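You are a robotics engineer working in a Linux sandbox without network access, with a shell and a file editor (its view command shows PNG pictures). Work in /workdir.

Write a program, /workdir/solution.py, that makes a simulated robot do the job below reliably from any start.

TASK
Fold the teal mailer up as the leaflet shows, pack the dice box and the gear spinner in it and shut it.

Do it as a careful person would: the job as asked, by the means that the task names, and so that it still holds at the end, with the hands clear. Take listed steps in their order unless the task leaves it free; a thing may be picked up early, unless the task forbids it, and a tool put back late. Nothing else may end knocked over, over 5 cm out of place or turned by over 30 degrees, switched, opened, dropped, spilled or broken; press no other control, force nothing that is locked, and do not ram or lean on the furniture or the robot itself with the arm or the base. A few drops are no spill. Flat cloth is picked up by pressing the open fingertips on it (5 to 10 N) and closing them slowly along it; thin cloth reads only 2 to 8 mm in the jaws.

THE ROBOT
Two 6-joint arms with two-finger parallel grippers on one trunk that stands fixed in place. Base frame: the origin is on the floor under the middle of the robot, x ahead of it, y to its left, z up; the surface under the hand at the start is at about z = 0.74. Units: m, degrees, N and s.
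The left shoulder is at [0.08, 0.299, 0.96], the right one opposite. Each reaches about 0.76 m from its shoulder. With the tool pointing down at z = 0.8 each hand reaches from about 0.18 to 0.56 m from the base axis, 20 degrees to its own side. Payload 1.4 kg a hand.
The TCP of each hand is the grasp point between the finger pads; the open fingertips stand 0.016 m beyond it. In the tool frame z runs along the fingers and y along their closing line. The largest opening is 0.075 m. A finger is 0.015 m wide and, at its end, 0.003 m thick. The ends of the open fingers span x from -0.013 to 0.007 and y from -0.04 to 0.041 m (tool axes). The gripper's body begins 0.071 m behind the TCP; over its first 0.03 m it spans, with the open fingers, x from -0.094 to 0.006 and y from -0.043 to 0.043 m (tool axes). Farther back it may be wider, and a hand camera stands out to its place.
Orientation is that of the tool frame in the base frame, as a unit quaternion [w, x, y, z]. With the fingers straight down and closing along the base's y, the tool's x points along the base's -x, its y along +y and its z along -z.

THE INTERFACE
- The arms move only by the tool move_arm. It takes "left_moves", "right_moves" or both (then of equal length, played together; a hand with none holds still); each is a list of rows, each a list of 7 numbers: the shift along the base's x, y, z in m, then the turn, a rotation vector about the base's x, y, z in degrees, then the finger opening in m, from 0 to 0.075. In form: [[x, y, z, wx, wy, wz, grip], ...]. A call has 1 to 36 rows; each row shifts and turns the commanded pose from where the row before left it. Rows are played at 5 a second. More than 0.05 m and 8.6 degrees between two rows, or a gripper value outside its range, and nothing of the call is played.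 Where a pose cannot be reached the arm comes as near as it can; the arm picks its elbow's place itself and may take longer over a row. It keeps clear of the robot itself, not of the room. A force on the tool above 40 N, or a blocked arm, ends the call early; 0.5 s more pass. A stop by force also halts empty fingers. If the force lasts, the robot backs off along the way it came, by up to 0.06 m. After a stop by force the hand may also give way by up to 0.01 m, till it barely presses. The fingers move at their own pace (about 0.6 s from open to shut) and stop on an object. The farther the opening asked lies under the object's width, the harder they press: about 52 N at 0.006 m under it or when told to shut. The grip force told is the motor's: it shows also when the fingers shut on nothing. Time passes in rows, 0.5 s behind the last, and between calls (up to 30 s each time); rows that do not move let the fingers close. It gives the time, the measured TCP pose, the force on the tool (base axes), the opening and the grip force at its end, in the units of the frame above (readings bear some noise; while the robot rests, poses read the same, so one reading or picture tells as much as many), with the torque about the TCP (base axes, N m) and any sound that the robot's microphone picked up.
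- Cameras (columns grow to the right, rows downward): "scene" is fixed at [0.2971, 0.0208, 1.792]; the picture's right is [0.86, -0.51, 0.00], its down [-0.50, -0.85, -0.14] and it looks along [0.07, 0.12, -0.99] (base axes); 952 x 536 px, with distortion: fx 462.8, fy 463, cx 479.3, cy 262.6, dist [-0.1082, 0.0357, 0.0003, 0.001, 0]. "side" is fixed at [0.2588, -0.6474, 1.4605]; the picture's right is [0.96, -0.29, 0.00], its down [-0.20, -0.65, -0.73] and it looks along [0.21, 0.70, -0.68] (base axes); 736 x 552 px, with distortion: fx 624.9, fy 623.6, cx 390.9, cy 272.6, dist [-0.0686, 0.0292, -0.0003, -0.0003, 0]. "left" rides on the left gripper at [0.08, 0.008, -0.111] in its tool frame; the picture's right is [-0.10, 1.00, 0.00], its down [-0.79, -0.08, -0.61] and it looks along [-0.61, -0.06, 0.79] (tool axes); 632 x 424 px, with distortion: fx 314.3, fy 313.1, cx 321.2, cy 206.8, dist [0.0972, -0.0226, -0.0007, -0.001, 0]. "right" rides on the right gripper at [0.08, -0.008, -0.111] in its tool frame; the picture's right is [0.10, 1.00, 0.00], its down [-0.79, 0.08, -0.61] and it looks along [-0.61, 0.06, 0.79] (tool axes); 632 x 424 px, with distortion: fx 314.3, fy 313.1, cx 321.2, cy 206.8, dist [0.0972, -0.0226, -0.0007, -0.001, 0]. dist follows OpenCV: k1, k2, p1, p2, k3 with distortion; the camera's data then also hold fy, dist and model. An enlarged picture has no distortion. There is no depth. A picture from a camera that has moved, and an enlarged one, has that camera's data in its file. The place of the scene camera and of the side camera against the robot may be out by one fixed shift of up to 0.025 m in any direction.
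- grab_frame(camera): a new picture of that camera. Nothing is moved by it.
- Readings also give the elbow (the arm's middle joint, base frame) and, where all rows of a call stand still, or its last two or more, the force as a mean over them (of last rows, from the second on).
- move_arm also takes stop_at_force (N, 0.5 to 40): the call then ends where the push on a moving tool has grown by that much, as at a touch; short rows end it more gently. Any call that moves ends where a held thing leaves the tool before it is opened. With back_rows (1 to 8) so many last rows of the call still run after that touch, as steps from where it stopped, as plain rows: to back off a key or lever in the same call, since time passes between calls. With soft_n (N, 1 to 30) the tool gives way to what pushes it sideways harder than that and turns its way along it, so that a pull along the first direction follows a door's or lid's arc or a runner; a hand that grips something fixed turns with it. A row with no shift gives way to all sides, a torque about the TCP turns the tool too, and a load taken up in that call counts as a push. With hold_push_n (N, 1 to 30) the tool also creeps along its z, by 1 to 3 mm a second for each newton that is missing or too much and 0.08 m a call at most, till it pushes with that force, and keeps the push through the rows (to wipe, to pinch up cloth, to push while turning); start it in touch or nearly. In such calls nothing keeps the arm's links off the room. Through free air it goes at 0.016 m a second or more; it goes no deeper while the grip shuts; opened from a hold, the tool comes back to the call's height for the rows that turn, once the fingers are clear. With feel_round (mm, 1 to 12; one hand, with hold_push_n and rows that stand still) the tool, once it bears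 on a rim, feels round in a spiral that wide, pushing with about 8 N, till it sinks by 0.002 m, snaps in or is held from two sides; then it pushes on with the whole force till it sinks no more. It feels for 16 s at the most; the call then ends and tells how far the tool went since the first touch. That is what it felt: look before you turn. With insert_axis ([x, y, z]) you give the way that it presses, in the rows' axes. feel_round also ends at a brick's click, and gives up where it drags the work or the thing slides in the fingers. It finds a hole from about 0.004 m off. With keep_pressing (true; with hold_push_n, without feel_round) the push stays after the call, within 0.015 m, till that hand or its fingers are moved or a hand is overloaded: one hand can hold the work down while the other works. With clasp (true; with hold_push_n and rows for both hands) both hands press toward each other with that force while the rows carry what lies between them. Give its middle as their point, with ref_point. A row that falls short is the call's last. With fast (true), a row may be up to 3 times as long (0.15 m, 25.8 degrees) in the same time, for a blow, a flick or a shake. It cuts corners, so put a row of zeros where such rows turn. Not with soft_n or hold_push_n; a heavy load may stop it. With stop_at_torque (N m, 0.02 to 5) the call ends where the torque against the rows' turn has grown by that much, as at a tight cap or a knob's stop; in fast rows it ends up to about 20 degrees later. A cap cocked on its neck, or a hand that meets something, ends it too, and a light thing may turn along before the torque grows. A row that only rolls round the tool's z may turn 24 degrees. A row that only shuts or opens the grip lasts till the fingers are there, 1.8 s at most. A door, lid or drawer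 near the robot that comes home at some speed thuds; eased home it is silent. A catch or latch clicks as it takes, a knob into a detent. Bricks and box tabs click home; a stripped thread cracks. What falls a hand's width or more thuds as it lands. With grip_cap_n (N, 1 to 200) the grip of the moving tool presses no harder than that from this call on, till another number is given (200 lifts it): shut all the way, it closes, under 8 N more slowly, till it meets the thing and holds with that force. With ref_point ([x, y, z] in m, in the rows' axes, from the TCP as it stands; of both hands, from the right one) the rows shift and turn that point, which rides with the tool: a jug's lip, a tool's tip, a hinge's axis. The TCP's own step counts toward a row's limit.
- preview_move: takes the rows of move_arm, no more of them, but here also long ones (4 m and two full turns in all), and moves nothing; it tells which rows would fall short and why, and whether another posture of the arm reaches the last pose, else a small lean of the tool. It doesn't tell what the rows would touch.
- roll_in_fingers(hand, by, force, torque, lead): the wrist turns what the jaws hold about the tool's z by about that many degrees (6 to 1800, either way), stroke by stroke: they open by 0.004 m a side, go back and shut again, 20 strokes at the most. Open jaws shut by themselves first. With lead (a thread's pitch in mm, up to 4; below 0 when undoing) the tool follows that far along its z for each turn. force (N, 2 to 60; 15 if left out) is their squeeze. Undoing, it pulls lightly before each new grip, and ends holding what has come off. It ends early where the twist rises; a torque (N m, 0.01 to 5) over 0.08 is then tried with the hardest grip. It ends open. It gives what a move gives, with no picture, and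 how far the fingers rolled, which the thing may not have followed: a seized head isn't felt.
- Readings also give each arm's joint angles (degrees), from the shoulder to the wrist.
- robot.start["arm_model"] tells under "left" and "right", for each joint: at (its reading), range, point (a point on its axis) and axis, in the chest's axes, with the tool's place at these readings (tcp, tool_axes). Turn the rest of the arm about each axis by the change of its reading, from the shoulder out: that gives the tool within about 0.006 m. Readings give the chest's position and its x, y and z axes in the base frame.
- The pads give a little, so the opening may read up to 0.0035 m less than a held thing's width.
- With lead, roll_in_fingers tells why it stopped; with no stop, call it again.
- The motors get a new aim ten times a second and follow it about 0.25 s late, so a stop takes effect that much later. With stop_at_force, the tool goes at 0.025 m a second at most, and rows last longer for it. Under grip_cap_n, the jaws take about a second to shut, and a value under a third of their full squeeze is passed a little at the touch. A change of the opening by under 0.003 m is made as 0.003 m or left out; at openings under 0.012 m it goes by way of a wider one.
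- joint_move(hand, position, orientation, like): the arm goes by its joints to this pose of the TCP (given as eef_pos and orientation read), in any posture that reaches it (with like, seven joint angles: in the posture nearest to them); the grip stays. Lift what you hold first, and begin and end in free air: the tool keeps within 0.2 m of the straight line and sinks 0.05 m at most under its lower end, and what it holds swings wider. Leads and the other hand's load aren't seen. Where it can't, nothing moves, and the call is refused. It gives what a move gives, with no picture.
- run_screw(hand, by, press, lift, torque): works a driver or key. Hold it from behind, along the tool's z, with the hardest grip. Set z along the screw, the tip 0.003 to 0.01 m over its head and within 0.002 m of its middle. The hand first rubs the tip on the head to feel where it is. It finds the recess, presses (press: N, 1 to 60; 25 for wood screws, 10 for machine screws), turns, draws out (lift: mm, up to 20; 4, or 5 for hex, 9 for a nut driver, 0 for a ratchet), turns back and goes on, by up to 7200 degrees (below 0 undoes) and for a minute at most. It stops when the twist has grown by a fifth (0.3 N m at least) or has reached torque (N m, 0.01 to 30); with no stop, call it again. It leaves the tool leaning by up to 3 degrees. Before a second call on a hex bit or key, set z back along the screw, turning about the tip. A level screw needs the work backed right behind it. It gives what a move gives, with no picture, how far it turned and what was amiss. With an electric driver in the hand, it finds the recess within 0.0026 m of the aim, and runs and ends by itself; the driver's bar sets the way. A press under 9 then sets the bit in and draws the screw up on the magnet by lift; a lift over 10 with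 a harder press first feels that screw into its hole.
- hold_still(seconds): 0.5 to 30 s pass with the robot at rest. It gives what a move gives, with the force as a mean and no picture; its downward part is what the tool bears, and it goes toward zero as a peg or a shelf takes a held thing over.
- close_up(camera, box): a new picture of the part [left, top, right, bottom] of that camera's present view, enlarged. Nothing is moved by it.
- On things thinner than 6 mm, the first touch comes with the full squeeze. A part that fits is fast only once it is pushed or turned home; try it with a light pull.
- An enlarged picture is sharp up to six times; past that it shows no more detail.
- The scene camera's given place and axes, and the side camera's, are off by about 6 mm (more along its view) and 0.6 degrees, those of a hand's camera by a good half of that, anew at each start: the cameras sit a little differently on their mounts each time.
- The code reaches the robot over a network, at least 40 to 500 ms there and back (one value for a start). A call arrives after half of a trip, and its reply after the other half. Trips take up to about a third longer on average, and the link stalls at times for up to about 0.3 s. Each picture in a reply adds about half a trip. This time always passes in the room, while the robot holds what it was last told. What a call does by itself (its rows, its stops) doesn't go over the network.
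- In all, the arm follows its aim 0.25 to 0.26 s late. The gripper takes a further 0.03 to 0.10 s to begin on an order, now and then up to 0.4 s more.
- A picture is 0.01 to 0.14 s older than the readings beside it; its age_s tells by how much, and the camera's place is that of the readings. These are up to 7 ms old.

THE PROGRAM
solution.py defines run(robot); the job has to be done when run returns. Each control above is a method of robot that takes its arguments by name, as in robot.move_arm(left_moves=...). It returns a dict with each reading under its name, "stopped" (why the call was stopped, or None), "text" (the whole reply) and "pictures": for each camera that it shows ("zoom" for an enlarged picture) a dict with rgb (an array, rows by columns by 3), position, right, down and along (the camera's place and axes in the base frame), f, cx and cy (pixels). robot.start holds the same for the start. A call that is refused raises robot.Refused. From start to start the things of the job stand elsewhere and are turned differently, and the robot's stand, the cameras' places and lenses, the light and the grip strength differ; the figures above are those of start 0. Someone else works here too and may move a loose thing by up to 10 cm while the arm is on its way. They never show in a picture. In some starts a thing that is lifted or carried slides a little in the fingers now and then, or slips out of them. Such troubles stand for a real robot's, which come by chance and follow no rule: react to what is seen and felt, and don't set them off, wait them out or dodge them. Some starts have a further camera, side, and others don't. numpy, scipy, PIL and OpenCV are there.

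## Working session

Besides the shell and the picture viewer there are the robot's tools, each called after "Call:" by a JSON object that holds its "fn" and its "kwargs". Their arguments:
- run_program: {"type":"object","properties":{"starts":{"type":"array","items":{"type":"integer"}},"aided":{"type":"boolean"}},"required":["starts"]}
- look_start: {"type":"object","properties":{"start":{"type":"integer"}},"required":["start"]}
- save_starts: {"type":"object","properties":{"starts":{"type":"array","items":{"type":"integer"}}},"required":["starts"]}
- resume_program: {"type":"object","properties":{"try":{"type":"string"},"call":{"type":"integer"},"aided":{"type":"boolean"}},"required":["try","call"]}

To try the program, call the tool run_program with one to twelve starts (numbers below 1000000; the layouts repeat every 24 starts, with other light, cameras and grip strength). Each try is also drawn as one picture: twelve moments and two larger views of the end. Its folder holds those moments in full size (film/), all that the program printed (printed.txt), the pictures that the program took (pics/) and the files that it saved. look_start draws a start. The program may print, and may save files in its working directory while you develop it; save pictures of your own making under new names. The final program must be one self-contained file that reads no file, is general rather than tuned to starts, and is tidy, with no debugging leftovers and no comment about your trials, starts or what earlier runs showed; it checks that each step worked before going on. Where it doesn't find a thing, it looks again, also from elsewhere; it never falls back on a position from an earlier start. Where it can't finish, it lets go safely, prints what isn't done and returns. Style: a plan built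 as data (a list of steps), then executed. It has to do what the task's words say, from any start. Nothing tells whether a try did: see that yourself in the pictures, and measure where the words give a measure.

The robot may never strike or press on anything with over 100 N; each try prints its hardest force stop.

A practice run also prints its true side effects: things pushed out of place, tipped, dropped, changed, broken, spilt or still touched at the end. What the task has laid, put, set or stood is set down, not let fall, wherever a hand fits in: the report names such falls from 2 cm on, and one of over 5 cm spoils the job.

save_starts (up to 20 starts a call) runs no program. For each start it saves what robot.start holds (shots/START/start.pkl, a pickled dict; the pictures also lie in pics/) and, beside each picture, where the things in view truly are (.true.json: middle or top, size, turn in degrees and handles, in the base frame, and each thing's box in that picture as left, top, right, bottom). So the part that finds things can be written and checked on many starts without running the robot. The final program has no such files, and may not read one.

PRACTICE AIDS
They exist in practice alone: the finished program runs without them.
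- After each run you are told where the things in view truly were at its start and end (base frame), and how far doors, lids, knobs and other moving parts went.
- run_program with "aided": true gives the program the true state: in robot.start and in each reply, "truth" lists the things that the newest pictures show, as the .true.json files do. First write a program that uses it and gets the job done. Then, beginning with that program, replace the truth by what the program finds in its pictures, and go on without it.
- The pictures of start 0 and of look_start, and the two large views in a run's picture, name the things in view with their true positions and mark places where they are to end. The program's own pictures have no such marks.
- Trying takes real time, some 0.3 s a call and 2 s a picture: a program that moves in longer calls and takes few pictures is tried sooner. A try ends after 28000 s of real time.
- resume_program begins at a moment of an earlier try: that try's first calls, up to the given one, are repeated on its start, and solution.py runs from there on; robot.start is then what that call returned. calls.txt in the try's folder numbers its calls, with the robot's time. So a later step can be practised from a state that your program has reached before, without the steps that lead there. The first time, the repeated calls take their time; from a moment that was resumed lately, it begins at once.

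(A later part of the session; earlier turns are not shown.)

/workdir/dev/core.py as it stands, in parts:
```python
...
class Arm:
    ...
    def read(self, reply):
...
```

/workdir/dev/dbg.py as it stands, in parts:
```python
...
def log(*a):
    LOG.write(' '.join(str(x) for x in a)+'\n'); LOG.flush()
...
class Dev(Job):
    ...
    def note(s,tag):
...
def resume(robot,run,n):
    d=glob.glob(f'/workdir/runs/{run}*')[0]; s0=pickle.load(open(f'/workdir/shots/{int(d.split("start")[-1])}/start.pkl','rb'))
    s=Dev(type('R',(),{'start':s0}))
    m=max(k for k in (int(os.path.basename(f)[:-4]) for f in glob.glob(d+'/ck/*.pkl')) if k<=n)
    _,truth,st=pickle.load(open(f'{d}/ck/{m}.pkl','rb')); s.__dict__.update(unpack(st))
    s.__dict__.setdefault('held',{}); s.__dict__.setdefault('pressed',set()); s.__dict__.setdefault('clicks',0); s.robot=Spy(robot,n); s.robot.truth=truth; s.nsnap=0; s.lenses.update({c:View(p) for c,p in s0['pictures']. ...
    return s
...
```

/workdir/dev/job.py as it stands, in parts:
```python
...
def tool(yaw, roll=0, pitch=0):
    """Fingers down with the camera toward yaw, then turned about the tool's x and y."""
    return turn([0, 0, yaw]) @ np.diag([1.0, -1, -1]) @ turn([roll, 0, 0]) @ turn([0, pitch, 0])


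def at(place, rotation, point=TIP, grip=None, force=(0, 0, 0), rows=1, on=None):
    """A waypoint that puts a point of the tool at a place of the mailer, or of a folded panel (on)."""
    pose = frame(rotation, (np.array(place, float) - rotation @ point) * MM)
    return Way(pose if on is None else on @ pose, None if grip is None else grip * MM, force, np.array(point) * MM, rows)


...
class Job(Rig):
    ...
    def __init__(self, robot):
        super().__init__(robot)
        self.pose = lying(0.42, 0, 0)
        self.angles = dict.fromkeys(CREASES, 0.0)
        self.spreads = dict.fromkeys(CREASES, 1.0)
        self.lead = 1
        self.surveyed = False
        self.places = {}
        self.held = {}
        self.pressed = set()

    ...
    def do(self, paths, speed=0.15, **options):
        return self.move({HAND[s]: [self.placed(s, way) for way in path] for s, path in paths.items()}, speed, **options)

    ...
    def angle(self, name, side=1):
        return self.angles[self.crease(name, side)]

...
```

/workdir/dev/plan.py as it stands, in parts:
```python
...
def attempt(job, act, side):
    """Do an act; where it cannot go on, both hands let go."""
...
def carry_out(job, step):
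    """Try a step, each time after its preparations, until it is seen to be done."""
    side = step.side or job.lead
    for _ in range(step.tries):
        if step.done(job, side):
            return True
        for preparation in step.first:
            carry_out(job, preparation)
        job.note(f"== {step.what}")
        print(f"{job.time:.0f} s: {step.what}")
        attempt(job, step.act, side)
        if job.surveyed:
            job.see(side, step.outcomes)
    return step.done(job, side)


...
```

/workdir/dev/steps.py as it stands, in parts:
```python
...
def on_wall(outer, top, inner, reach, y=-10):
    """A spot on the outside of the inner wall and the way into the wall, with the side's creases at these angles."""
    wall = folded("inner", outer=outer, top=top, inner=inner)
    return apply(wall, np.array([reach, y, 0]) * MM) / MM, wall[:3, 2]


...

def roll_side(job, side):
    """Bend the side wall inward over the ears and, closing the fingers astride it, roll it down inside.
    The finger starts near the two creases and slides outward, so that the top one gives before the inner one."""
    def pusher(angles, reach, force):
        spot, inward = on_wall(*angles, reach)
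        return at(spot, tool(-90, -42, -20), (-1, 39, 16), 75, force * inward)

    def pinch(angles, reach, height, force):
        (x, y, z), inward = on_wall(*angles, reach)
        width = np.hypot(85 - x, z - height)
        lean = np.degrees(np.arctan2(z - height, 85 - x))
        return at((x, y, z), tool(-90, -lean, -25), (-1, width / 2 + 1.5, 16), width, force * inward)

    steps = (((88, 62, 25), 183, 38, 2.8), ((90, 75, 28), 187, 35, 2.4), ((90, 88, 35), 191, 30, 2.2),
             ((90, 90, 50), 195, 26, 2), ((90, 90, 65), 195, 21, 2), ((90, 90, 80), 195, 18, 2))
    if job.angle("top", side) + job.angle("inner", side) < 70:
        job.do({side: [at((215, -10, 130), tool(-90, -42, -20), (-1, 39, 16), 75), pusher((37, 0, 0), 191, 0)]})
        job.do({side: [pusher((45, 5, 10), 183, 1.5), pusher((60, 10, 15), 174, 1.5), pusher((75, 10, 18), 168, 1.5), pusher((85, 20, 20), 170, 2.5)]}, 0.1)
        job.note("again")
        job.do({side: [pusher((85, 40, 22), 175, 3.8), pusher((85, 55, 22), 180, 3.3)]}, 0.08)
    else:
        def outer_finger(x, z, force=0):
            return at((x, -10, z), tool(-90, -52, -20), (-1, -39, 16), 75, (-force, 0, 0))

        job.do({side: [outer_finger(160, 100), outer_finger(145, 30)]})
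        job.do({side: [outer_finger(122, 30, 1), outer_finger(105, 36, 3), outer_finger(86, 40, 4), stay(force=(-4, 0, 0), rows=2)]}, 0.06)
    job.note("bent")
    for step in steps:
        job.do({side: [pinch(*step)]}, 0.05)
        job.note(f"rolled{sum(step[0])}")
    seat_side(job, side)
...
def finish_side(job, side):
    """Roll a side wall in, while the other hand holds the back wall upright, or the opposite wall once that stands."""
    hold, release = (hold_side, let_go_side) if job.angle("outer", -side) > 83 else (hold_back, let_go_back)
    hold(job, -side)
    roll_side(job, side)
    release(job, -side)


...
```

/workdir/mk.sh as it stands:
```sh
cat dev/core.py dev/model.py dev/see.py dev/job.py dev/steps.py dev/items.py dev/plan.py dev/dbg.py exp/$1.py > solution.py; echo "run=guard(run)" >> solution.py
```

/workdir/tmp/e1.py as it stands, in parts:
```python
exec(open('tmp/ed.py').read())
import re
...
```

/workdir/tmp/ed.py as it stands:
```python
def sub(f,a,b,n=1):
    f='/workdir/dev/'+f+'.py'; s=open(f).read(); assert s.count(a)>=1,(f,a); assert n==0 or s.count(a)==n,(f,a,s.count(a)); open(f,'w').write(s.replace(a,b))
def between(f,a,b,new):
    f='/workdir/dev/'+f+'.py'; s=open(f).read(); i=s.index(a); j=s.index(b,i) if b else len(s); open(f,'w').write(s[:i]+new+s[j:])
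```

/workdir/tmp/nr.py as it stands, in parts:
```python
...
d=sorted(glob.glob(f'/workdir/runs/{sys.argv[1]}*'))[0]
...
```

Call:
{"fn": "run_program", "kwargs": {"starts": [104,110], "aided": true}}

```text
start 104: the program ran to its end; ended at 652 s after 373 calls; force stops 0; side effects: none; picture: runs/089_start104/film.png
truly, at the start (base frame, m): teal mailer middle [0.357, 0.067, 0.741], turned -69.0 degrees; dice box middle [0.428, -0.211, 0.749], turned 52.0 degrees; teal mailer inside top [0.36, 0.068, 0.743], turned -69.0 degrees; gear spinner middle [0.301, 0.348, 0.748], turned 7.0 degrees; teal mailer right front ear middle [0.318, -0.058, 0.741], turned to -0.0 degrees (shut 90.0, open 0.0); teal mailer right outer wall middle [0.397, -0.04, 0.741], turned to -0.0 degrees (shut 90.0, open 0.0); teal mailer right wall top middle [0.409, -0.071, 0.741], turned to -0.0 degrees (shut 90.0, open 0.0); teal mailer right inner wall middle [0.421, -0.102, 0.741], turned to -0.0 degrees (shut 90.0, open 0.0); teal mailer left inner wall middle [0.293, 0.236, 0.741], turned to -0.0 degrees (shut 90.0, open 0.0); teal mailer left wall top middle [0.304, 0.205, 0.741], turned to -0.0 degrees (shut 90.0, open 0.0); teal mailer front wall middle [0.28, 0.038, 0.741], turned to 0.0 degrees (shut 90.0, open 0.0); teal mailer left outer wall middle [0.316, 0.173, 0.741], turned to -0.0 degrees (shut 90.0, open 0.0); teal mailer left back ear middle [0.396, 0.191, 0.741], turned to 0.0 degrees (shut 90.0, open 0.0); teal mailer right back ear middle [0.468, 0.0, 0.741], turned to 0.0 degrees (shut 90.0, open 0.0); teal mailer left front ear middle [0.245, 0.134, 0.741], turned to -0.0 degrees (shut 90.0, open 0.0); teal mailer left lid wing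 middle [0.475, 0.213, 0.741], turned to 0.0 degrees (shut 90.0, open 0.0)
truly, at the end (base frame, m): teal mailer middle [0.42, -0.022, 0.741], turned -91.0 degrees; dice box middle [0.405, -0.473, 0.749], turned -4.0 degrees; teal mailer inside top [0.424, -0.022, 0.743], turned -91.0 degrees; gear spinner middle [0.436, 0.446, 0.748], turned -65.0 degrees; teal mailer left inner wall middle [0.422, 0.159, 0.743], turned to -0.0 degrees (shut 90.0, open 0.0); teal mailer left wall top middle [0.421, 0.126, 0.742], turned to 0.0 degrees (shut 90.0, open 0.0); teal mailer right wall top middle [0.419, -0.102, 0.803], turned to 80.7 degrees (shut 90.0, open 0.0); teal mailer right lid wing middle [0.482, -0.117, 0.852], turned to 0.0 degrees (shut 90.0, open 0.0); teal mailer left lid wing middle [0.481, 0.072, 0.852], turned to 6.7 degrees (shut 90.0, open 0.0); teal mailer right front ear middle [0.389, -0.102, 0.771], turned to 89.4 degrees (shut 90.0, open 0.0); teal mailer right outer wall middle [0.419, -0.105, 0.772], turned to 89.6 degrees (shut 90.0, open 0.0); teal mailer left outer wall middle [0.421, 0.092, 0.742], turned to 0.6 degrees (shut 90.0, open 0.0); teal mailer left front ear middle [0.391, 0.059, 0.771], turned to 89.2 degrees (shut 90.0, open 0.0); teal mailer right inner wall middle [0.419, -0.098, 0.774], turned to 98.6 degrees (shut 90.0, open 0.0); teal mailer right back ear middle [0.449, -0.102, 0.771], turned to 89.4 degrees (shut 90.0, open 0.0); teal mailer left back ear middle [0.45, 0.059, 0.771], turned to 88.0 degrees (shut 90.0, open 0.0)
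truly, parts that move: teal mailer right front ear turns from 90 (shut) to 0 (open) degrees: -0 at the start, -19.2 to 166.5 on the way, 89.4 at the end; teal mailer right outer wall turns from 90 (shut) to 0 (open) degrees: -0 at the start, -0.1 to 103.1 on the way, 89.6 at the end; teal mailer right wall top turns from 90 (shut) to 0 (open) degrees: -0 at the start, -0.8 to 97.7 on the way, 80.7 at the end; teal mailer right inner wall turns from 90 (shut) to 0 (open) degrees: -0 at the start, -0 to 105.2 on the way, 98.6 at the end; teal mailer left inner wall turns from 90 (shut) to 0 (open) degrees: -0 at the start, -0 to -0 on the way, -0 at the end; teal mailer left wall top turns from 90 (shut) to 0 (open) degrees: -0 at the start, -0 to 0.1 on the way, 0 at the end; teal mailer front wall turns from 90 (shut) to 0 (open) degrees: 0 at the start, 0 to 143.3 on the way, 88.3 at the end; teal mailer left outer wall turns from 90 (shut) to 0 (open) degrees: -0 at the start, -0 to 1 on the way, 0.6 at the end
0 s: find the flat mailer
75 s: set the gear spinner aside
97 s: set the dice box aside
116 s: turn the flat mailer toward the hands
128 s: turn the flat mailer toward the hands
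140 s: turn the flat mailer toward the hands
152 s: tip a wing up
173 s: fold the back wall up
229 s: slide the mailer clear of the table's edge
244 s: tip the front wall up
263 s: fold the front wall up
306 s: fold the front wall up
358 s: draw the mailer to where both hands reach it
378 s: fold the left ears in
429 s: fold the right ears in
486 s: tip the right wall up
511 s: tip the right wall up
534 s: fold the right wall up
574 s: push the front wall upright

start 110: the program ran to its end; ended at 618 s after 357 calls; force stops 0; side effects: order box left back ear is still touched; order box right inner is still touched; picture: runs/089_start110/film.png
truly, at the start (base frame, m): teal mailer middle [0.452, 0.11, 0.741], turned -114.0 degrees; dice box middle [0.598, -0.222, 0.749], turned -111.0 degrees; teal mailer inside top [0.455, 0.109, 0.743], turned -114.0 degrees; gear spinner middle [0.633, 0.317, 0.748], turned -5.0 degrees; teal mailer left front ear middle [0.419, 0.237, 0.741], turned to -0.0 degrees (shut 90.0, open 0.0); teal mailer left inner wall middle [0.525, 0.276, 0.741], turned to -0.0 degrees (shut 90.0, open 0.0); teal mailer right inner wall middle [0.378, -0.055, 0.741], turned to -0.0 degrees (shut 90.0, open 0.0); teal mailer left wall top middle [0.511, 0.246, 0.741], turned to -0.0 degrees (shut 90.0, open 0.0)
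truly, at the end (base frame, m): teal mailer middle [0.428, 0.009, 0.741], turned -96.0 degrees; dice box middle [0.422, -0.46, 0.749], turned 179.0 degrees; teal mailer inside top [0.432, 0.009, 0.743], turned -96.0 degrees; gear spinner middle [0.417, 0.459, 0.748], turned -14.0 degrees; teal mailer left back ear middle [0.466, 0.082, 0.772], turned to 99.8 degrees (shut 90.0, open 0.0); teal mailer right wall top middle [0.419, -0.071, 0.802], turned to 98.2 degrees (shut 90.0, open 0.0); teal mailer right inner wall middle [0.423, -0.04, 0.792], turned to 12.0 degrees (shut 90.0, open 0.0); teal mailer left front ear middle [0.405, 0.092, 0.772], turned to 90.3 degrees (shut 90.0, open 0.0); teal mailer right back ear middle [0.45, -0.073, 0.772], turned to 89.7 degrees (shut 90.0, open 0.0); teal mailer right lid wing middle [0.481, -0.091, 0.852], turned to 6.1 degrees (shut 90.0, open 0.0); teal mailer right outer wall middle [0.419, -0.074, 0.772], turned to 88.9 degrees (shut 90.0, open 0.0); teal mailer left outer wall middle [0.439, 0.123, 0.742], turned to 0.5 degrees (shut 90.0, open 0.0); teal mailer right front ear middle [0.389, -0.067, 0.772], turned to 89.3 degrees (shut 90.0, open 0.0); teal mailer lid middle [0.493, 0.003, 0.851], turned to -10.0 degrees (shut 90.0, open 0.0); teal mailer back wall middle [0.48, 0.004, 0.772], turned to 87.1 degrees (shut 90.0, open 0.0); teal mailer left lid wing middle [0.502, 0.097, 0.851], turned to 0.0 degrees (shut 90.0, open 0.0)
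truly, parts that move: teal mailer left front ear turns from 90 (shut) to 0 (open) degrees: -0 at the start, -18.7 to 161 on the way, 90.3 at the end; teal mailer left inner wall turns from 90 (shut) to 0 (open) degrees: -0 at the start, -0 to -0 on the way, -0 at the end; teal mailer right inner wall turns from 90 (shut) to 0 (open) degrees: -0 at the start, -0.2 to 25.4 on the way, 12 at the end; teal mailer left wall top turns from 90 (shut) to 0 (open) degrees: -0 at the start, -0 to 0.1 on the way, 0.1 at the end; teal mailer left outer wall turns from 90 (shut) to 0 (open) degrees: -0 at the start, -0 to 0.7 on the way, 0.5 at the end; teal mailer front wall turns from 90 (shut) to 0 (open) degrees: 0 at the start, 0 to 143.1 on the way, 85.4 at the end; teal mailer right front ear turns from 90 (shut) to 0 (open) degrees: -0 at the start, -18.7 to 169.5 on the way, 89.3 at the end; teal mailer right outer wall turns from 90 (shut) to 0 (open) degrees: -0 at the start, -0.1 to 104 on the way, 88.9 at the end
0 s: find the flat mailer
86 s: set the gear spinner aside
118 s: set the dice box aside
139 s: turn the flat mailer toward the hands
154 s: turn the flat mailer toward the hands
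167 s: turn the flat mailer toward the hands
179 s: tip a wing up
201 s: fold the back wall up
257 s: slide the mailer clear of the table's edge
273 s: tip the front wall up
293 s: fold the front wall up
342 s: draw the mailer to where both hands reach it
360 s: fold the left ears in
413 s: fold the right ears in
471 s: tip the right wall up
496 s: fold the right wall up
538 s: push the front wall upright
```

```bash
cd /workdir && for d in runs/088*; do echo $d; grep -v '^$' $d/log.txt | grep -B2 -A14 '== roll' | cut -c1-170; done
```

```text
runs/088*grep: runs/088*/log.txt: No such file or directory
```

```bash
cd /workdir && for d in runs/089*; do echo $d; grep -v '^$' $d/log.txt | grep -B2 -A19 '== roll' | cut -c1-170; done
```

```text
runs/089_start104
[353] 613s front shut: ro=58 rfe=94 rbe=93 | d2,0,0
[357] 615s SEE 416,-8,-90 front=86 rt=1(+3)
== roll the right wall in
[360] 624s back held: lbe=88 back=86 front=86 | d4,1,1[(1, 0)] L(75,23,39) F(2,0,13) w2
[362] 630s again: lbe=89 rt=9 ro=91 ri=24 | d2,-1,0[(1, 0)] R(105,-15,57) F(2,-2,3) w75
[363] 631s bent: rt=47 ri=32 rbe=95 | d2,-1,0[(1, 0)] R(90,-15,47) F(2,-1,4) w75
[364] 632s rolled175: rt=62 ri=30 rbe=94 | d2,-1,0[(1, 0)] R(70,-13,51) F(0,1,0) w49
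[365] 633s rolled193: rt=78 | d2,-1,0[(1, 0)] R(67,-12,44) F(1,0,1) w49
[366] 635s rolled213: rt=96 ri=33 | d2,-1,0 R(68,-11,35) F(1,-2,3) w44
[367] 636s rolled230: rfe=90 ri=44 ro=89 rt=98 rbe=90 | d2,-1,0 R(69,-10,29) F(0,-1,2) w38
[368] 637s rolled245: ri=57 | d2,-1,0[(1, 0)] R(72,-10,25) F(-2,0,1) w28
[369] 638s rolled260: ri=79 rt=87 rbe=89 | d2,0,0 R(75,-10,24) F(-1,-1,5) w19
[370] 641s shut: ri=105 ro=90 lbe=88 rt=75 back=87 | d5,-2,1[(1, 1)] R(82,-11,23) F(2,-2,3) w8 L(74,20,39) F(1,0,12) w2
   !! 371 move_arm  heard: click
[371] 644s slid: ri=100 rt=81 front=88 | d5,-2,1 R(81,-11,14) F(1,0,12) w9 [[452.0, -7.0], [-468.0, 12.0]]
[372] 648s side: ri=99 | d5,-2,1[(1, 1)]
runs/089_start110
[333] 573s front shut: ro=57 rfe=96 rbe=92 | d0,5,3
[337] 575s SEE 434,-8,-88 front=86
== roll the right wall in
[340] 587s back held: lbe=89 back=86 front=85 | d5,1,1[(1, 0)] L(77,23,40) F(2,0,13) w2
[342] 592s again: lbe=97 rt=5 ro=90 | d-3,-9,-7[(1, 0)] R(107,-15,52) F(2,1,1) w75
[343] 594s bent: lbe=102 rt=7 rbe=102 rfe=99 rw=3 | d-11,-14,-11 R(101,-13,43) F(7,-3,6) w75 L(79,23,40) F(0,0,12) w2
[344] 595s rolled175: lbe=104 rt=9 ro=92 rbe=119 rfe=106 rw=6 | d-22,-11,-12 R(80,-11,52) F(8,-1,7) w49 L(85,26,40) F(-1,1,12) w2
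[345] 596s rolled193: rt=15 rbe=142 rfe=120 back=87 | d-24,-10,-12 R(78,-7,57) F(10,-5,12) w48
[346] 597s rolled213: rt=86 ri=8 rbe=144 rfe=121 | d-24,-10,-12 R(73,-6,57) F(9,-7,17) w44
[347] 598s rolled230: rt=88 ri=5 rbe=140 | d-24,-10,-12 R(71,-6,61) F(5,-8,23) w38
[348] 600s rolled245: rt=89 ri=4 rbe=133 rfe=119 | d-24,-10,-12 R(68,-4,61) F(4,-8,25) w28
[349] 601s rolled260: rbe=127 | d-24,-10,-12 R(62,-4,61) F(3,-9,24) w18
[350] 604s shut: lbe=102 ri=5 rbe=115 rfe=109 | d-21,-8,-10 R(57,3,63) F(3,-10,21) w0
   !! 352 move_arm  the right forearm leant on something, up to 5 N
[352] 608s shut: rt=94 lbe=101 rbe=100 rfe=102 | d-20,-6,-8 R(57,8,63) F(2,-8,19) w0
[354] 612s shut: rt=98 lbe=100 ri=7 rbe=95 ro=91 rfe=95 | d-18,-4,-8 R(58,14,63) F(3,-8,17) w0
[356] 616s shut: rt=99 ri=12 rbe=93 rfe=92 | d-18,-4,-8
CRASH Trouble('the right wall does not roll in') [('run', 1964), ('finish_side', 1288), ('roll_side', 1199), ('seat_side', 1216)]
```

```bash
cd /workdir && python3 - <<'E'
exec(open('tmp/ed.py').read())
between('steps','def roll_side(job, side):','    else:\n        def outer_finger','''def roll_side(job, side):
    """Bend the side wall inward over the ears and, closing the fingers astride it, roll it down inside.
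    The finger starts near the two creases and slides outward, so that the top one gives before the inner one;
    on a further try it starts farther out, where it takes less force."""
    def pusher(angles, slide, force):
        spot, inward = on_wall(*angles, min(start + slide, 195), 0)
        return at(spot, tool(-90, -42, -25), (-1, 39, 16), 75, force * inward)

    def pinch(angles, slide, height, force):
        (x, y, z), inward = on_wall(*angles, min(start + slide, 195), -5)
        width = np.hypot(85 - x, z - height)
        lean = np.degrees(np.arctan2(z - height, 85 - x))
        return at((x, y, z), tool(-90, -lean, -25), (-1, width / 2 + 1.5, 16), width, force * inward)

    start = 187 if job.retrying else 177
    steps = (((88, 62, 25), 11, 38, 2.4), ((90, 75, 28), 14, 35, 2.2), ((90, 88, 35), 17, 30, 2),
             ((90, 90, 50), 18, 26, 2), ((90, 90, 65), 18, 21, 2), ((90, 90, 80), 18, 18, 2))
    if job.angle("top", side) + job.angle("inner", side) < 70:
        job.do({side: [at((215, 0, 130), tool(-90, -42, -25), (-1, 39, 16), 75), pusher((38, 0, 0), 6, 0)]})
        job.do({side: [pusher((45, 3, 10), 0, 1.5), pusher((60, 5, 15), 0, 1.5), pusher((75, 8, 18), 0, 1.5), pusher((85, 20, 20), 1, 2)]}, 0.1)
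        job.note("again")
        job.do({side: [pusher((85, 40, 22), 4, 3.2), pusher((85, 55, 22), 8, 2.9)]}, 0.08)
''')
sub('job','''        self.surveyed = False
''','''        self.surveyed = False
        self.retrying = False
''')
sub('plan','''    for _ in range(step.tries):
        if step.done''','''    for earlier in range(step.tries):
        if step.done''')
sub('plan','''        attempt(job, step.act, side)
''','''        job.retrying = earlier > 0
        attempt(job, step.act, side)
''')
sub('dbg',"s.__dict__.setdefault('held',{});","s.__dict__.setdefault('held',{}); s.retrying=False;")
E
grep -n "def roll_side" -A32 dev/steps.py | tail -16
cat > exp/g2.py <<'E'
def run(robot):
    j=resume(robot,'089_start110',337); log('== roll the right wall in'); finish_side(j,1)
E
sh mk.sh g2
```

```text
350-    if job.angle("top", side) + job.angle("inner", side) < 70:
351-        job.do({side: [at((215, 0, 130), tool(-90, -42, -25), (-1, 39, 16), 75), pusher((38, 0, 0), 6, 0)]})
352-        job.do({side: [pusher((45, 3, 10), 0, 1.5), pusher((60, 5, 15), 0, 1.5), pusher((75, 8, 18), 0, 1.5), pusher((85, 20, 20), 1, 2)]}, 0.1)
353-        job.note("again")
354-        job.do({side: [pusher((85, 40, 22), 4, 3.2), pusher((85, 55, 22), 8, 2.9)]}, 0.08)
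355-    else:
356-        def outer_finger(x, z, force=0):
357-            return at((x, -10, z), tool(-90, -52, -20), (-1, -39, 16), 75, (-force, 0, 0))
358-
359-        job.do({side: [outer_finger(160, 100), outer_finger(145, 30)]})
360-        job.do({side: [outer_finger(122, 30, 1), outer_finger(105, 36, 3), outer_finger(86, 40, 4), stay(force=(-4, 0, 0), rows=2)]}, 0.06)
361-    job.note("bent")
362-    for step in steps:
363-        job.do({side: [pinch(*step)]}, 0.05)
364-        job.note(f"rolled{sum(step[0])}")
365-    seat_side(job, side)
```

Call:
{"fn": "resume_program", "kwargs": {"try": "089_start110", "call": 337, "aided": true}}

```text
start 110: the program ran to its end; ended at 613 s after 17 calls; force stops 0; side effects: none; picture: runs/090_start110/film.png
truly, at the start (base frame, m): teal mailer middle [0.452, 0.11, 0.741], turned -114.0 degrees; dice box middle [0.598, -0.222, 0.749], turned -111.0 degrees; teal mailer inside top [0.455, 0.109, 0.743], turned -114.0 degrees; gear spinner middle [0.633, 0.317, 0.748], turned -5.0 degrees; teal mailer left front ear middle [0.419, 0.237, 0.741], turned to -0.0 degrees (shut 90.0, open 0.0); teal mailer left inner wall middle [0.525, 0.276, 0.741], turned to -0.0 degrees (shut 90.0, open 0.0); teal mailer right inner wall middle [0.378, -0.055, 0.741], turned to -0.0 degrees (shut 90.0, open 0.0); teal mailer left wall top middle [0.511, 0.246, 0.741], turned to -0.0 degrees (shut 90.0, open 0.0)
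truly, at the end (base frame, m): teal mailer middle [0.436, -0.019, 0.741], turned -88.0 degrees; dice box middle [0.422, -0.46, 0.749], turned 179.0 degrees; teal mailer inside top [0.44, -0.019, 0.743], turned -88.0 degrees; gear spinner middle [0.417, 0.459, 0.748], turned -14.0 degrees; teal mailer left inner wall middle [0.429, 0.162, 0.743], turned to -0.0 degrees (shut 90.0, open 0.0); teal mailer right wall top middle [0.44, -0.099, 0.803], turned to 80.2 degrees (shut 90.0, open 0.0); teal mailer left wall top middle [0.43, 0.129, 0.742], turned to 0.1 degrees (shut 90.0, open 0.0); teal mailer right lid wing middle [0.499, -0.11, 0.852], turned to 13.5 degrees (shut 90.0, open 0.0); teal mailer right front ear middle [0.41, -0.1, 0.771], turned to 89.4 degrees (shut 90.0, open 0.0); teal mailer right outer wall middle [0.44, -0.102, 0.772], turned to 89.6 degrees (shut 90.0, open 0.0); teal mailer right inner wall middle [0.44, -0.095, 0.774], turned to 99.1 degrees (shut 90.0, open 0.0); teal mailer left lid wing middle [0.496, 0.078, 0.851], turned to 0.0 degrees (shut 90.0, open 0.0); teal mailer left outer wall middle [0.432, 0.095, 0.742], turned to 0.7 degrees (shut 90.0, open 0.0); teal mailer left front ear middle [0.403, 0.06, 0.771], turned to 90.2 degrees (shut 90.0, open 0.0); teal mailer right back ear middle [0.47, -0.098, 0.771], turned to 89.4 degrees (shut 90.0, open 0.0); teal mailer left back ear middle [0.463, 0.063, 0.771], turned to 88.2 degrees (shut 90.0, open 0.0)
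truly, parts that move: teal mailer left front ear turns from 90 (shut) to 0 (open) degrees: -0 at the start, -18.7 to 161 on the way, 90.2 at the end; teal mailer left inner wall turns from 90 (shut) to 0 (open) degrees: -0 at the start, -0 to -0 on the way, -0 at the end; teal mailer right inner wall turns from 90 (shut) to 0 (open) degrees: -0 at the start, -0.2 to 103.8 on the way, 99.1 at the end; teal mailer left wall top turns from 90 (shut) to 0 (open) degrees: -0 at the start, -0 to 0.1 on the way, 0.1 at the end; teal mailer left outer wall turns from 90 (shut) to 0 (open) degrees: -0 at the start, -0 to 1 on the way, 0.7 at the end; teal mailer front wall turns from 90 (shut) to 0 (open) degrees: 0 at the start, 0 to 143.1 on the way, 88.3 at the end; teal mailer right front ear turns from 90 (shut) to 0 (open) degrees: -0 at the start, -18.7 to 169.5 on the way, 89.4 at the end; teal mailer right outer wall turns from 90 (shut) to 0 (open) degrees: -0 at the start, -0.1 to 104 on the way, 89.6 at the end
```

```bash
cd /workdir && grep -v '^$' $(ls -d runs/* | tail -1)/log.txt | cut -c1-170; sh mk.sh g4
```

```text
== roll the right wall in
[340] 584s back held: lbe=89 back=86 front=85 | d6,1,1[(1, 0)] L(75,22,42) F(0,-1,14) w2
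[342] 590s again: lbe=95 rt=11 ro=91 ri=17 rbe=96 | d0,-7,-5[(1, 0)] R(104,-4,59) F(3,-2,1) w75
[343] 591s bent: rt=60 rbe=99 rfe=98 ri=21 | d0,-8,-5 R(86,-3,46) F(2,-1,3) w75
[344] 592s rolled175: rt=76 ri=19 rfe=96 rbe=95 | d0,-8,-5 R(67,-6,48) F(0,0,0) w53
[345] 593s rolled193: rt=92 | d0,-8,-5[(1, 0)] R(66,-7,41) F(1,-3,1) w53
[346] 594s rolled213: rt=97 ri=40 lbe=94 rfe=92 rbe=91 rw=12 | d1,-5,-4[(1, 0)] R(73,-5,34) F(1,-1,2) w47
[347] 595s rolled230: ro=89 ri=63 rfe=89 lbe=90 rbe=89 lo=1 rw=28 | d5,1,1 R(84,0,29) F(4,-1,2) w37
   !! 348 move_arm stopped in row 1 (right hand): the held thing left the tool; the commanded pose is now the measured one stopped in row 1 (right hand): the held thing l
[349] 598s rolled245: ri=58 lbe=86 | d8,7,4[(1, 0)] R(81,4,25) F(0,0,-1) w27
[350] 599s rolled260: ri=76 rt=89 back=86 | d8,7,4
[351] 602s shut: ri=104 ro=90 rt=76 lbe=89 back=88 | d10,2,0[(2, 1)] R(87,-8,25) F(3,-3,2) w9 L(72,24,42) F(1,0,14) w2
   !! 352 move_arm  heard: click
[352] 605s slid: ri=100 rt=80 front=86 | d10,2,0 R(86,-7,19) F(1,1,14) w10 [[441.0, -25.0], [-478.0, -4.0]]
[353] 609s side: front=88 lid=-10 ri=99 | d10,3,0[(2, 1)]
```

Call:
{"fn": "resume_program", "kwargs": {"try": "080_start100", "call": 419, "aided": true}}

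```text
start 100: the program ran to its end; ended at 777 s after 22 calls; force stops 0; side effects: none; picture: runs/091_start100/film.png
truly, at the start (base frame, m): teal mailer middle [0.479, -0.07, 0.741], turned -35.0 degrees; dice box middle [0.435, -0.306, 0.749], turned -131.0 degrees; teal mailer inside top [0.481, -0.067, 0.743], turned -35.0 degrees; gear spinner middle [0.339, 0.243, 0.748], turned 61.0 degrees; teal mailer left inner wall middle [0.331, 0.035, 0.741], turned to -0.0 degrees (shut 90.0, open 0.0); teal mailer left wall top middle [0.358, 0.016, 0.741], turned to -0.0 degrees (shut 90.0, open 0.0); teal mailer left outer wall middle [0.386, -0.004, 0.741], turned to -0.0 degrees (shut 90.0, open 0.0); teal mailer left back ear middle [0.442, 0.055, 0.741], turned to 0.0 degrees (shut 90.0, open 0.0); teal mailer left lid wing middle [0.496, 0.117, 0.741], turned to 0.0 degrees (shut 90.0, open 0.0); teal mailer left front ear middle [0.349, -0.076, 0.741], turned to -0.0 degrees (shut 90.0, open 0.0); teal mailer back wall middle [0.526, -0.003, 0.741], turned to -0.0 degrees (shut 90.0, open 0.0); teal mailer lid middle [0.573, 0.063, 0.741], turned to -0.0 degrees (shut 90.0, open 0.0); teal mailer front wall middle [0.432, -0.136, 0.741], turned to 0.0 degrees (shut 90.0, open 0.0); teal mailer tuck flap middle [0.617, 0.125, 0.741], turned to -0.0 degrees (shut 90.0, open 0.0); teal mailer right back ear middle [0.609, -0.063, 0.741], turned to 0.0 degrees (shut 90.0, open 0.0); teal mailer right lid wing middle [0.65, 0.008, 0.741], turned to 0.0 degrees (shut 90.0, open 0.0)
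truly, at the end (base frame, m): teal mailer middle [0.425, 0.008, 0.741], turned -89.0 degrees; dice box middle [0.426, -0.456, 0.749], turned 179.0 degrees; teal mailer inside top [0.429, 0.008, 0.743], turned -89.0 degrees; gear spinner middle [0.425, 0.46, 0.748], turned 103.0 degrees; teal mailer left lid wing middle [0.485, 0.103, 0.852], turned to 6.3 degrees (shut 90.0, open 0.0); teal mailer left wall top middle [0.424, 0.088, 0.803], turned to 80.6 degrees (shut 90.0, open 0.0); teal mailer right wall top middle [0.426, -0.072, 0.802], turned to 93.7 degrees (shut 90.0, open 0.0); teal mailer right lid wing middle [0.489, -0.086, 0.851], turned to 0.0 degrees (shut 90.0, open 0.0); teal mailer left front ear middle [0.395, 0.088, 0.771], turned to 89.4 degrees (shut 90.0, open 0.0); teal mailer left outer wall middle [0.424, 0.091, 0.772], turned to 89.6 degrees (shut 90.0, open 0.0); teal mailer right outer wall middle [0.426, -0.076, 0.772], turned to 89.6 degrees (shut 90.0, open 0.0); teal mailer left inner wall middle [0.424, 0.084, 0.774], turned to 98.7 degrees (shut 90.0, open 0.0); teal mailer right inner wall middle [0.426, -0.068, 0.772], turned to 85.6 degrees (shut 90.0, open 0.0); teal mailer left back ear middle [0.454, 0.088, 0.771], turned to 89.4 degrees (shut 90.0, open 0.0); teal mailer right back ear middle [0.456, -0.072, 0.771], turned to 89.4 degrees (shut 90.0, open 0.0); teal mailer front wall middle [0.373, 0.007, 0.772], turned to 89.1 degrees (shut 90.0, open 0.0)
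truly, parts that move: teal mailer left inner wall turns from 90 (shut) to 0 (open) degrees: -0 at the start, -0 to 109 on the way, 98.7 at the end; teal mailer left wall top turns from 90 (shut) to 0 (open) degrees: -0 at the start, -0 to 99.3 on the way, 80.6 at the end; teal mailer left outer wall turns from 90 (shut) to 0 (open) degrees: -0 at the start, -0 to 90.4 on the way, 89.6 at the end; teal mailer left back ear turns from 90 (shut) to 0 (open) degrees: 0 at the start, 0 to 90.1 on the way, 89.4 at the end; teal mailer left lid wing turns from 90 (shut) to 0 (open) degrees: 0 at the start, 0 to 6.3 on the way, 6.3 at the end; teal mailer left front ear turns from 90 (shut) to 0 (open) degrees: -0 at the start, -0 to 90.1 on the way, 89.4 at the end; teal mailer back wall turns from 90 (shut) to 0 (open) degrees: -0 at the start, -0 to 88.9 on the way, 88.9 at the end; teal mailer lid turns from 90 (shut) to 0 (open) degrees: -0 at the start, -11.4 to -0 on the way, -11.2 at the end
```

```bash
cd /workdir && grep -v '^$' $(ls -d runs/* | tail -1)/log.txt | cut -c1-170
```

```text
[425] 734s SEE 419,6,-91 lid=-9(-3) lt=1(+6) li=16(-3) rt=94(-6) ri=86(+6)
== roll the left wall in
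[428] 750s side held: rt=94 lid=-11 lo=49 | d0,-1,0[(1, 0)]
[430] 755s again: lt=6 li=23 lo=90 | d0,-1,0[(1, 0)] L(101,-5,64) F(-3,-2,1) w75
[431] 756s bent: lt=44 li=37 | d0,-1,0 L(86,-5,48) F(-3,-2,3) w75
[432] 757s rolled175: lt=63 li=33 | d0,-1,0 L(68,-7,50) F(0,2,1) w53
[433] 759s rolled193: lt=83 | d0,-1,0 L(66,-8,42) F(-1,-2,3) w53
[434] 760s rolled213: lt=99 li=35 | d0,-1,0 L(68,-8,33) F(-1,-2,3) w46
[435] 761s rolled230: li=48 | d0,-1,0 L(70,-6,29) F(0,-1,2) w38
[436] 762s rolled245: li=60 | d0,-1,0 L(72,-6,24) F(2,-1,1) w28
[437] 763s rolled260: li=80 lo=89 lt=86 | d0,-1,0
[438] 766s shut: li=109 lo=90 rt=95 lt=71 | d-2,0,1[(1, 0)] L(78,-7,24) F(0,1,2) w8
   !! 439 move_arm  heard: click
[439] 769s slid: li=100 lt=81 | d-2,0,1 L(76,-4,21) F(0,-1,15) w10 [[464.0, -5.0], [-452.0, 6.0]]
[440] 773s side:  | d-2,0,1[(1, 0)]
```

```bash
cd /workdir && python3 - <<'E'
import glob,re
for f in sorted(glob.glob('runs/0[5-9]*/log.txt')):
    if int(f[5:8])<60: continue
    out=[];on=0
    for l in open(f):
        if '==' in l: on='roll the right' in l or 'fold the right wall' in l
        m=re.search(r's (back held|again|bent|rolled193|shut):.*\| d(\S+?)(\[| |$)',l)
        if m and on: out.append(m[2])
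    if out: print(f[5:-8],'  '.join(out[:5]))
E
```

```text
062_start10 1,2,1  2,4,2  2,3,2  2,3,2  5,3,2
062_start11 2,2,1  2,3,1  2,3,1  2,3,1  5,3,1
062_start12 2,4,2  2,5,2  2,4,2  2,5,2  4,3,3
062_start7 1,3,1  2,4,2  2,4,2  2,4,2  7,3,1
062_start8 3,1,1  4,3,2  4,3,2  4,3,2  7,1,2
062_start9 1,2,1  1,2,1  0,3,2  0,3,2  2,2,2
064_start13 -1,5,1  -1,6,2  -1,6,2  -1,6,2  0,6,2
064_start15 2,-1,2  3,0,3  3,0,3  3,0,3  6,-2,2
064_start16 4,3,1  3,3,1  3,3,1  3,3,1  7,3,2
064_start17 2,4,1  3,5,2  3,4,1  2,4,1  2,4,2
064_start18 -2,2,1  -1,4,3  -1,4,3  -1,4,3  3,0,3
068_start14 6,3,1  6,5,2  6,5,2  6,4,2  5,4,1
068_start15 1,2,0  2,4,2  2,4,2  2,4,2  3,3,2
068_start17 2,1,1  -4,-8,-5  -5,-9,-5  -5,-9,-6  6,-7,-1
068_start20 1,2,2  2,4,3  2,4,3  1,3,3  1,2,3
069_start19 4,5,2  4,6,2  4,6,2  4,6,2  6,5,2
069_start21 0,1,1  1,2,2  1,2,2  1,2,2  6,2,2
071_start13 0,4,1  0,5,2  0,5,2  0,5,2  1,7,1
071_start17 2,4,1  2,3,1  1,3,0  1,3,0  2,1,2
071_start20 0,1,1  -1,1,1  -1,1,1  -1,1,1  1,0,3
071_start22 2,3,1  2,2,1  2,2,1  2,2,1  7,-1,2
071_start23 4,5,2  4,4,1  3,4,1  3,4,1  4,4,1
074_start53 1,2,1  1,2,1  -1,0,0  -1,0,0  5,-2,2
074_start91 -1,3,2  -1,3,2  -1,3,2  -1,4,2  2,4,2
075_start53 2,1,2  2,2,2  2,2,2  2,2,2  4,1,2
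076_start53 1,1,1  1,1,1  1,1,1  1,1,1  2,1,2
079_start53 2,1,1  -1,-3,-1  -7,-9,-6  -30,-8,-10  -29,-7,-9
082_start100 1,2,1  1,2,1  1,2,1  1,2,1  4,2,1
084_start53 2,1,2  -1,-2,0  -2,-2,-1  -3,-2,-1  -1,-1,0
085_start53 2,1,1  1,1,1  1,0,1  1,0,1  2,2,2
089_start104 4,1,1  2,-1,0  2,-1,0  2,-1,0  5,-2,1
089_start110 5,1,1  -3,-9,-7  -11,-14,-11  -24,-10,-12  -21,-8,-10
090_start110 6,1,1  0,-7,-5  0,-8,-5  0,-8,-5  10,2,0
```

```bash
cd /workdir && python3 - <<'E'
exec(open('tmp/ed.py').read())
between('steps','def roll_side(job, side):','    else:\n        def outer_finger','''def roll_side(job, side):
    """Bend the side wall inward over the ears and, closing the fingers astride it, roll it down inside.
    The finger slides outward as it pushes, so that the top crease gives before the inner one, and toward
    the lid, so that the mailer does not swing; on a further try it starts farther out, where it takes less force."""
    def pusher(angles, slide, y, force):
        spot, inward = on_wall(*angles, min(start + slide, 196), y)
        return at(spot, tool(-90, -42, -25), (-1, 39, 16), 75, force * inward)

    def pinch(angles, slide, y, height, force):
        (x, y, z), inward = on_wall(*angles, min(start + slide, 196), y)
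        width = np.hypot(85 - x, z - height)
        lean = np.degrees(np.arctan2(z - height, 85 - x))
        return at((x, y, z), tool(-90, -lean, -25), (-1, width / 2 + 1.5, 16), width, force * inward)

    start = 189 if job.retrying else 182
    steps = (((88, 62, 25), 10, -4, 38, 2.2), ((90, 75, 28), 13, -7, 35, 2), ((90, 88, 35), 14, -10, 30, 2),
             ((90, 90, 50), 13, -10, 26, 2), ((90, 90, 65), 13, -10, 21, 2), ((90, 90, 80), 13, -10, 18, 2))
    if job.angle("top", side) + job.angle("inner", side) < 70:
        job.do({side: [at((215, -12, 130), tool(-90, -42, -25), (-1, 39, 16), 75), pusher((38, 0, 0), 4, -12, 0)]})
        job.do({side: [pusher((45, 3, 10), 0, -12, 1.5), pusher((60, 5, 15), 0, -10, 1.5), pusher((75, 8, 18), 0, -7, 1.5), pusher((85, 20, 20), 1, -2, 1.8)]}, 0.1)
        job.note("again")
        job.do({side: [pusher((85, 40, 22), 4, 0, 2.8), pusher((85, 55, 22), 7, 0, 2.6)]}, 0.08)
''')
E
sh mk.sh g2
```

```text
(no output)
```

Call:
{"fn": "resume_program", "kwargs": {"try": "089_start110", "call": 337, "aided": true}}

```text
start 110: the program ran to its end; ended at 613 s after 16 calls; force stops 0; side effects: none; picture: runs/092_start110/film.png
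truly, at the start (base frame, m): teal mailer middle [0.452, 0.11, 0.741], turned -114.0 degrees; dice box middle [0.598, -0.222, 0.749], turned -111.0 degrees; teal mailer inside top [0.455, 0.109, 0.743], turned -114.0 degrees; gear spinner middle [0.633, 0.317, 0.748], turned -5.0 degrees; teal mailer left front ear middle [0.419, 0.237, 0.741], turned to -0.0 degrees (shut 90.0, open 0.0); teal mailer left inner wall middle [0.525, 0.276, 0.741], turned to -0.0 degrees (shut 90.0, open 0.0); teal mailer right inner wall middle [0.378, -0.055, 0.741], turned to -0.0 degrees (shut 90.0, open 0.0); teal mailer left wall top middle [0.511, 0.246, 0.741], turned to -0.0 degrees (shut 90.0, open 0.0)
truly, at the end (base frame, m): teal mailer middle [0.432, -0.014, 0.741], turned -89.0 degrees; dice box middle [0.422, -0.46, 0.749], turned 179.0 degrees; teal mailer inside top [0.436, -0.014, 0.743], turned -89.0 degrees; gear spinner middle [0.417, 0.459, 0.748], turned -14.0 degrees; teal mailer left inner wall middle [0.428, 0.167, 0.743], turned to -0.0 degrees (shut 90.0, open 0.0); teal mailer left wall top middle [0.429, 0.134, 0.742], turned to 0.1 degrees (shut 90.0, open 0.0); teal mailer right lid wing middle [0.493, -0.107, 0.852], turned to 7.1 degrees (shut 90.0, open 0.0); teal mailer right wall top middle [0.433, -0.094, 0.803], turned to 81.1 degrees (shut 90.0, open 0.0); teal mailer left lid wing middle [0.492, 0.082, 0.852], turned to 0.0 degrees (shut 90.0, open 0.0); teal mailer right front ear middle [0.404, -0.094, 0.771], turned to 89.5 degrees (shut 90.0, open 0.0); teal mailer right outer wall middle [0.433, -0.097, 0.772], turned to 89.6 degrees (shut 90.0, open 0.0); teal mailer left front ear middle [0.4, 0.065, 0.771], turned to 90.4 degrees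 (shut 90.0, open 0.0); teal mailer left outer wall middle [0.429, 0.1, 0.742], turned to 0.7 degrees (shut 90.0, open 0.0); teal mailer right inner wall middle [0.433, -0.09, 0.774], turned to 98.2 degrees (shut 90.0, open 0.0); teal mailer right back ear middle [0.463, -0.093, 0.771], turned to 89.4 degrees (shut 90.0, open 0.0); teal mailer left back ear middle [0.46, 0.067, 0.771], turned to 90.4 degrees (shut 90.0, open 0.0)
truly, parts that move: teal mailer left front ear turns from 90 (shut) to 0 (open) degrees: -0 at the start, -0 to 90.4 on the way, 90.4 at the end; teal mailer left inner wall turns from 90 (shut) to 0 (open) degrees: -0 at the start, -0 to -0 on the way, -0 at the end; teal mailer right inner wall turns from 90 (shut) to 0 (open) degrees: -0 at the start, -0 to 108.8 on the way, 98.2 at the end; teal mailer left wall top turns from 90 (shut) to 0 (open) degrees: -0 at the start, -0 to 0.1 on the way, 0.1 at the end; teal mailer right wall top turns from 90 (shut) to 0 (open) degrees: 1.3 at the start, 1.2 to 97.5 on the way, 81.1 at the end; teal mailer right front ear turns from 90 (shut) to 0 (open) degrees: 96.1 at the start, 89.3 to 96.1 on the way, 89.5 at the end; teal mailer right outer wall turns from 90 (shut) to 0 (open) degrees: 57 at the start, 56.5 to 90.7 on the way, 89.6 at the end; teal mailer left lid wing turns from 90 (shut) to 0 (open) degrees: 0 at the start, 0 to 0 on the way, 0 at the end
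```

```bash
cd /workdir && grep -v '^$' $(ls -d runs/* | tail -1)/log.txt | cut -c1-150; sh mk.sh g4
```

```text
== roll the right wall in
[340] 584s back held: lbe=90 back=86 front=85 | d3,-1,0[(1, 0)] L(76,21,39) F(0,-1,11) w2
[342] 590s again: rt=14 ri=22 ro=91 rbe=96 | d3,0,0[(1, 0)] R(98,-6,66) F(2,-2,2) w75
[343] 591s bent: rt=57 ri=23 | d3,0,0 R(80,-6,48) F(2,-1,3) w75
[344] 592s rolled175: rt=74 ri=20 rbe=94 | d3,-1,0 R(65,-7,47) F(1,-1,1) w57
[345] 593s rolled193: rt=87 | d3,-1,0[(1, 0)] R(62,-9,41) F(1,-2,1) w57
[346] 595s rolled213: ri=28 rt=96 rbe=92 | d3,-1,0 R(65,-10,35) F(-1,-2,2) w49
[347] 596s rolled230: rfe=93 ri=43 ro=90 rt=97 rbe=91 | d3,-1,0 R(69,-8,30) F(0,-2,3) w38
[348] 597s rolled245: rfe=90 ri=60 rbe=90 | d3,-1,0 R(74,-8,23) F(-1,0,2) w26
[349] 598s rolled260: rfe=89 ri=81 rt=85 | d3,-1,0 R(76,-8,23) F(-2,0,4) w19
[350] 602s shut: ri=109 rt=71 back=86 | d5,-1,0[(1, 0)] R(82,-9,22) F(3,-2,1) w8
   !! 351 move_arm  heard: click
[351] 605s slid: ri=99 rt=81 front=88 | d5,-1,0 R(81,-9,14) F(1,0,13) w9 [[446.0, -18.0], [-473.0, -5.0]]
[352] 609s side: back=88 | d5,-1,0[(2, 1)]
```

Call:
{"fn": "resume_program", "kwargs": {"try": "080_start100", "call": 419, "aided": true}}

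```text
start 100: the program ran to its end; ended at 777 s after 22 calls; force stops 0; side effects: none; picture: runs/093_start100/film.png
truly, at the start (base frame, m): teal mailer middle [0.479, -0.07, 0.741], turned -35.0 degrees; dice box middle [0.435, -0.306, 0.749], turned -131.0 degrees; teal mailer inside top [0.481, -0.067, 0.743], turned -35.0 degrees; gear spinner middle [0.339, 0.243, 0.748], turned 61.0 degrees; teal mailer left inner wall middle [0.331, 0.035, 0.741], turned to -0.0 degrees (shut 90.0, open 0.0); teal mailer left wall top middle [0.358, 0.016, 0.741], turned to -0.0 degrees (shut 90.0, open 0.0); teal mailer left outer wall middle [0.386, -0.004, 0.741], turned to -0.0 degrees (shut 90.0, open 0.0); teal mailer left back ear middle [0.442, 0.055, 0.741], turned to 0.0 degrees (shut 90.0, open 0.0); teal mailer left lid wing middle [0.496, 0.117, 0.741], turned to 0.0 degrees (shut 90.0, open 0.0); teal mailer left front ear middle [0.349, -0.076, 0.741], turned to -0.0 degrees (shut 90.0, open 0.0); teal mailer back wall middle [0.526, -0.003, 0.741], turned to -0.0 degrees (shut 90.0, open 0.0); teal mailer lid middle [0.573, 0.063, 0.741], turned to -0.0 degrees (shut 90.0, open 0.0); teal mailer front wall middle [0.432, -0.136, 0.741], turned to 0.0 degrees (shut 90.0, open 0.0); teal mailer tuck flap middle [0.617, 0.125, 0.741], turned to -0.0 degrees (shut 90.0, open 0.0); teal mailer right back ear middle [0.609, -0.063, 0.741], turned to 0.0 degrees (shut 90.0, open 0.0); teal mailer right lid wing middle [0.65, 0.008, 0.741], turned to 0.0 degrees (shut 90.0, open 0.0)
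truly, at the end (base frame, m): teal mailer middle [0.425, 0.007, 0.741], turned -90.0 degrees; dice box middle [0.426, -0.456, 0.749], turned 179.0 degrees; teal mailer inside top [0.429, 0.007, 0.743], turned -90.0 degrees; gear spinner middle [0.425, 0.46, 0.748], turned 103.0 degrees; teal mailer right wall top middle [0.426, -0.074, 0.802], turned to 93.6 degrees (shut 90.0, open 0.0); teal mailer left wall top middle [0.425, 0.087, 0.803], turned to 80.3 degrees (shut 90.0, open 0.0); teal mailer left lid wing middle [0.486, 0.101, 0.852], turned to 6.3 degrees (shut 90.0, open 0.0); teal mailer right lid wing middle [0.489, -0.087, 0.851], turned to 0.0 degrees (shut 90.0, open 0.0); teal mailer left front ear middle [0.395, 0.087, 0.771], turned to 89.5 degrees (shut 90.0, open 0.0); teal mailer right outer wall middle [0.426, -0.077, 0.772], turned to 89.6 degrees (shut 90.0, open 0.0); teal mailer left outer wall middle [0.425, 0.09, 0.772], turned to 89.6 degrees (shut 90.0, open 0.0); teal mailer left inner wall middle [0.425, 0.083, 0.774], turned to 99.0 degrees (shut 90.0, open 0.0); teal mailer right inner wall middle [0.426, -0.07, 0.772], turned to 85.7 degrees (shut 90.0, open 0.0); teal mailer left back ear middle [0.454, 0.087, 0.771], turned to 89.5 degrees (shut 90.0, open 0.0); teal mailer right back ear middle [0.455, -0.073, 0.771], turned to 89.4 degrees (shut 90.0, open 0.0); teal mailer front wall middle [0.373, 0.006, 0.772], turned to 89.1 degrees (shut 90.0, open 0.0)
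truly, parts that move: teal mailer left inner wall turns from 90 (shut) to 0 (open) degrees: -0 at the start, -0 to 109.3 on the way, 99 at the end; teal mailer left wall top turns from 90 (shut) to 0 (open) degrees: -0 at the start, -0 to 98.4 on the way, 80.3 at the end; teal mailer left outer wall turns from 90 (shut) to 0 (open) degrees: -0 at the start, -0 to 90.4 on the way, 89.6 at the end; teal mailer left back ear turns from 90 (shut) to 0 (open) degrees: 0 at the start, 0 to 90.1 on the way, 89.5 at the end; teal mailer left lid wing turns from 90 (shut) to 0 (open) degrees: 0 at the start, 0 to 6.3 on the way, 6.3 at the end; teal mailer left front ear turns from 90 (shut) to 0 (open) degrees: -0 at the start, -0 to 90.1 on the way, 89.5 at the end; teal mailer back wall turns from 90 (shut) to 0 (open) degrees: -0 at the start, -0 to 88.9 on the way, 88.9 at the end; teal mailer lid turns from 90 (shut) to 0 (open) degrees: -0 at the start, -11.4 to -0 on the way, -11.3 at the end
```

```bash
cd /workdir && grep -v '^$' $(ls -d runs/* | tail -1)/log.txt | cut -c1-150
```

```text
[425] 734s SEE 419,6,-91 lid=-9(-3) lt=1(+4) li=16 rt=94(-6) ri=86(+6)
== roll the left wall in
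[428] 750s side held: lid=-11 lo=49 | d0,-1,0[(1, 0)] R(77,-14,44) F(-1,1,16) w9
[430] 755s again: lt=7 li=24 lo=90 | d0,-1,0[(1, 0)] L(99,-10,66) F(-2,-2,1) w75
[431] 756s bent: lt=44 li=38 | d0,-1,0 L(81,-9,48) F(-2,-2,4) w75
[432] 757s rolled175: lt=62 li=35 | d0,-1,0 L(67,-9,49) F(-1,-1,0) w57
[433] 758s rolled193: lt=79 | d0,-1,0 L(65,-11,41) F(0,-2,1) w57
[434] 760s rolled213: lt=98 lo=88 | d0,-1,0 L(68,-11,34) F(-1,-1,1) w48
[435] 761s rolled230: li=50 | d0,-1,0 L(70,-10,28) F(0,-1,2) w38
[436] 762s rolled245: li=60 | d0,-1,0 L(72,-10,25) F(2,1,1) w28
[437] 763s rolled260: li=78 lt=87 | d0,-1,0
[438] 766s shut: li=109 lo=90 lt=71 | d-1,0,0[(1, 0)] L(77,-9,24) F(-1,-2,2) w8
   !! 439 move_arm  heard: click
[439] 769s slid: li=100 lt=80 | d0,1,0 L(75,-6,21) F(-1,-1,15) w10 [[463.0, -0.0], [-453.0, 1.0]]
[440] 773s side: li=99 | d0,1,0[(1, 0)]
```

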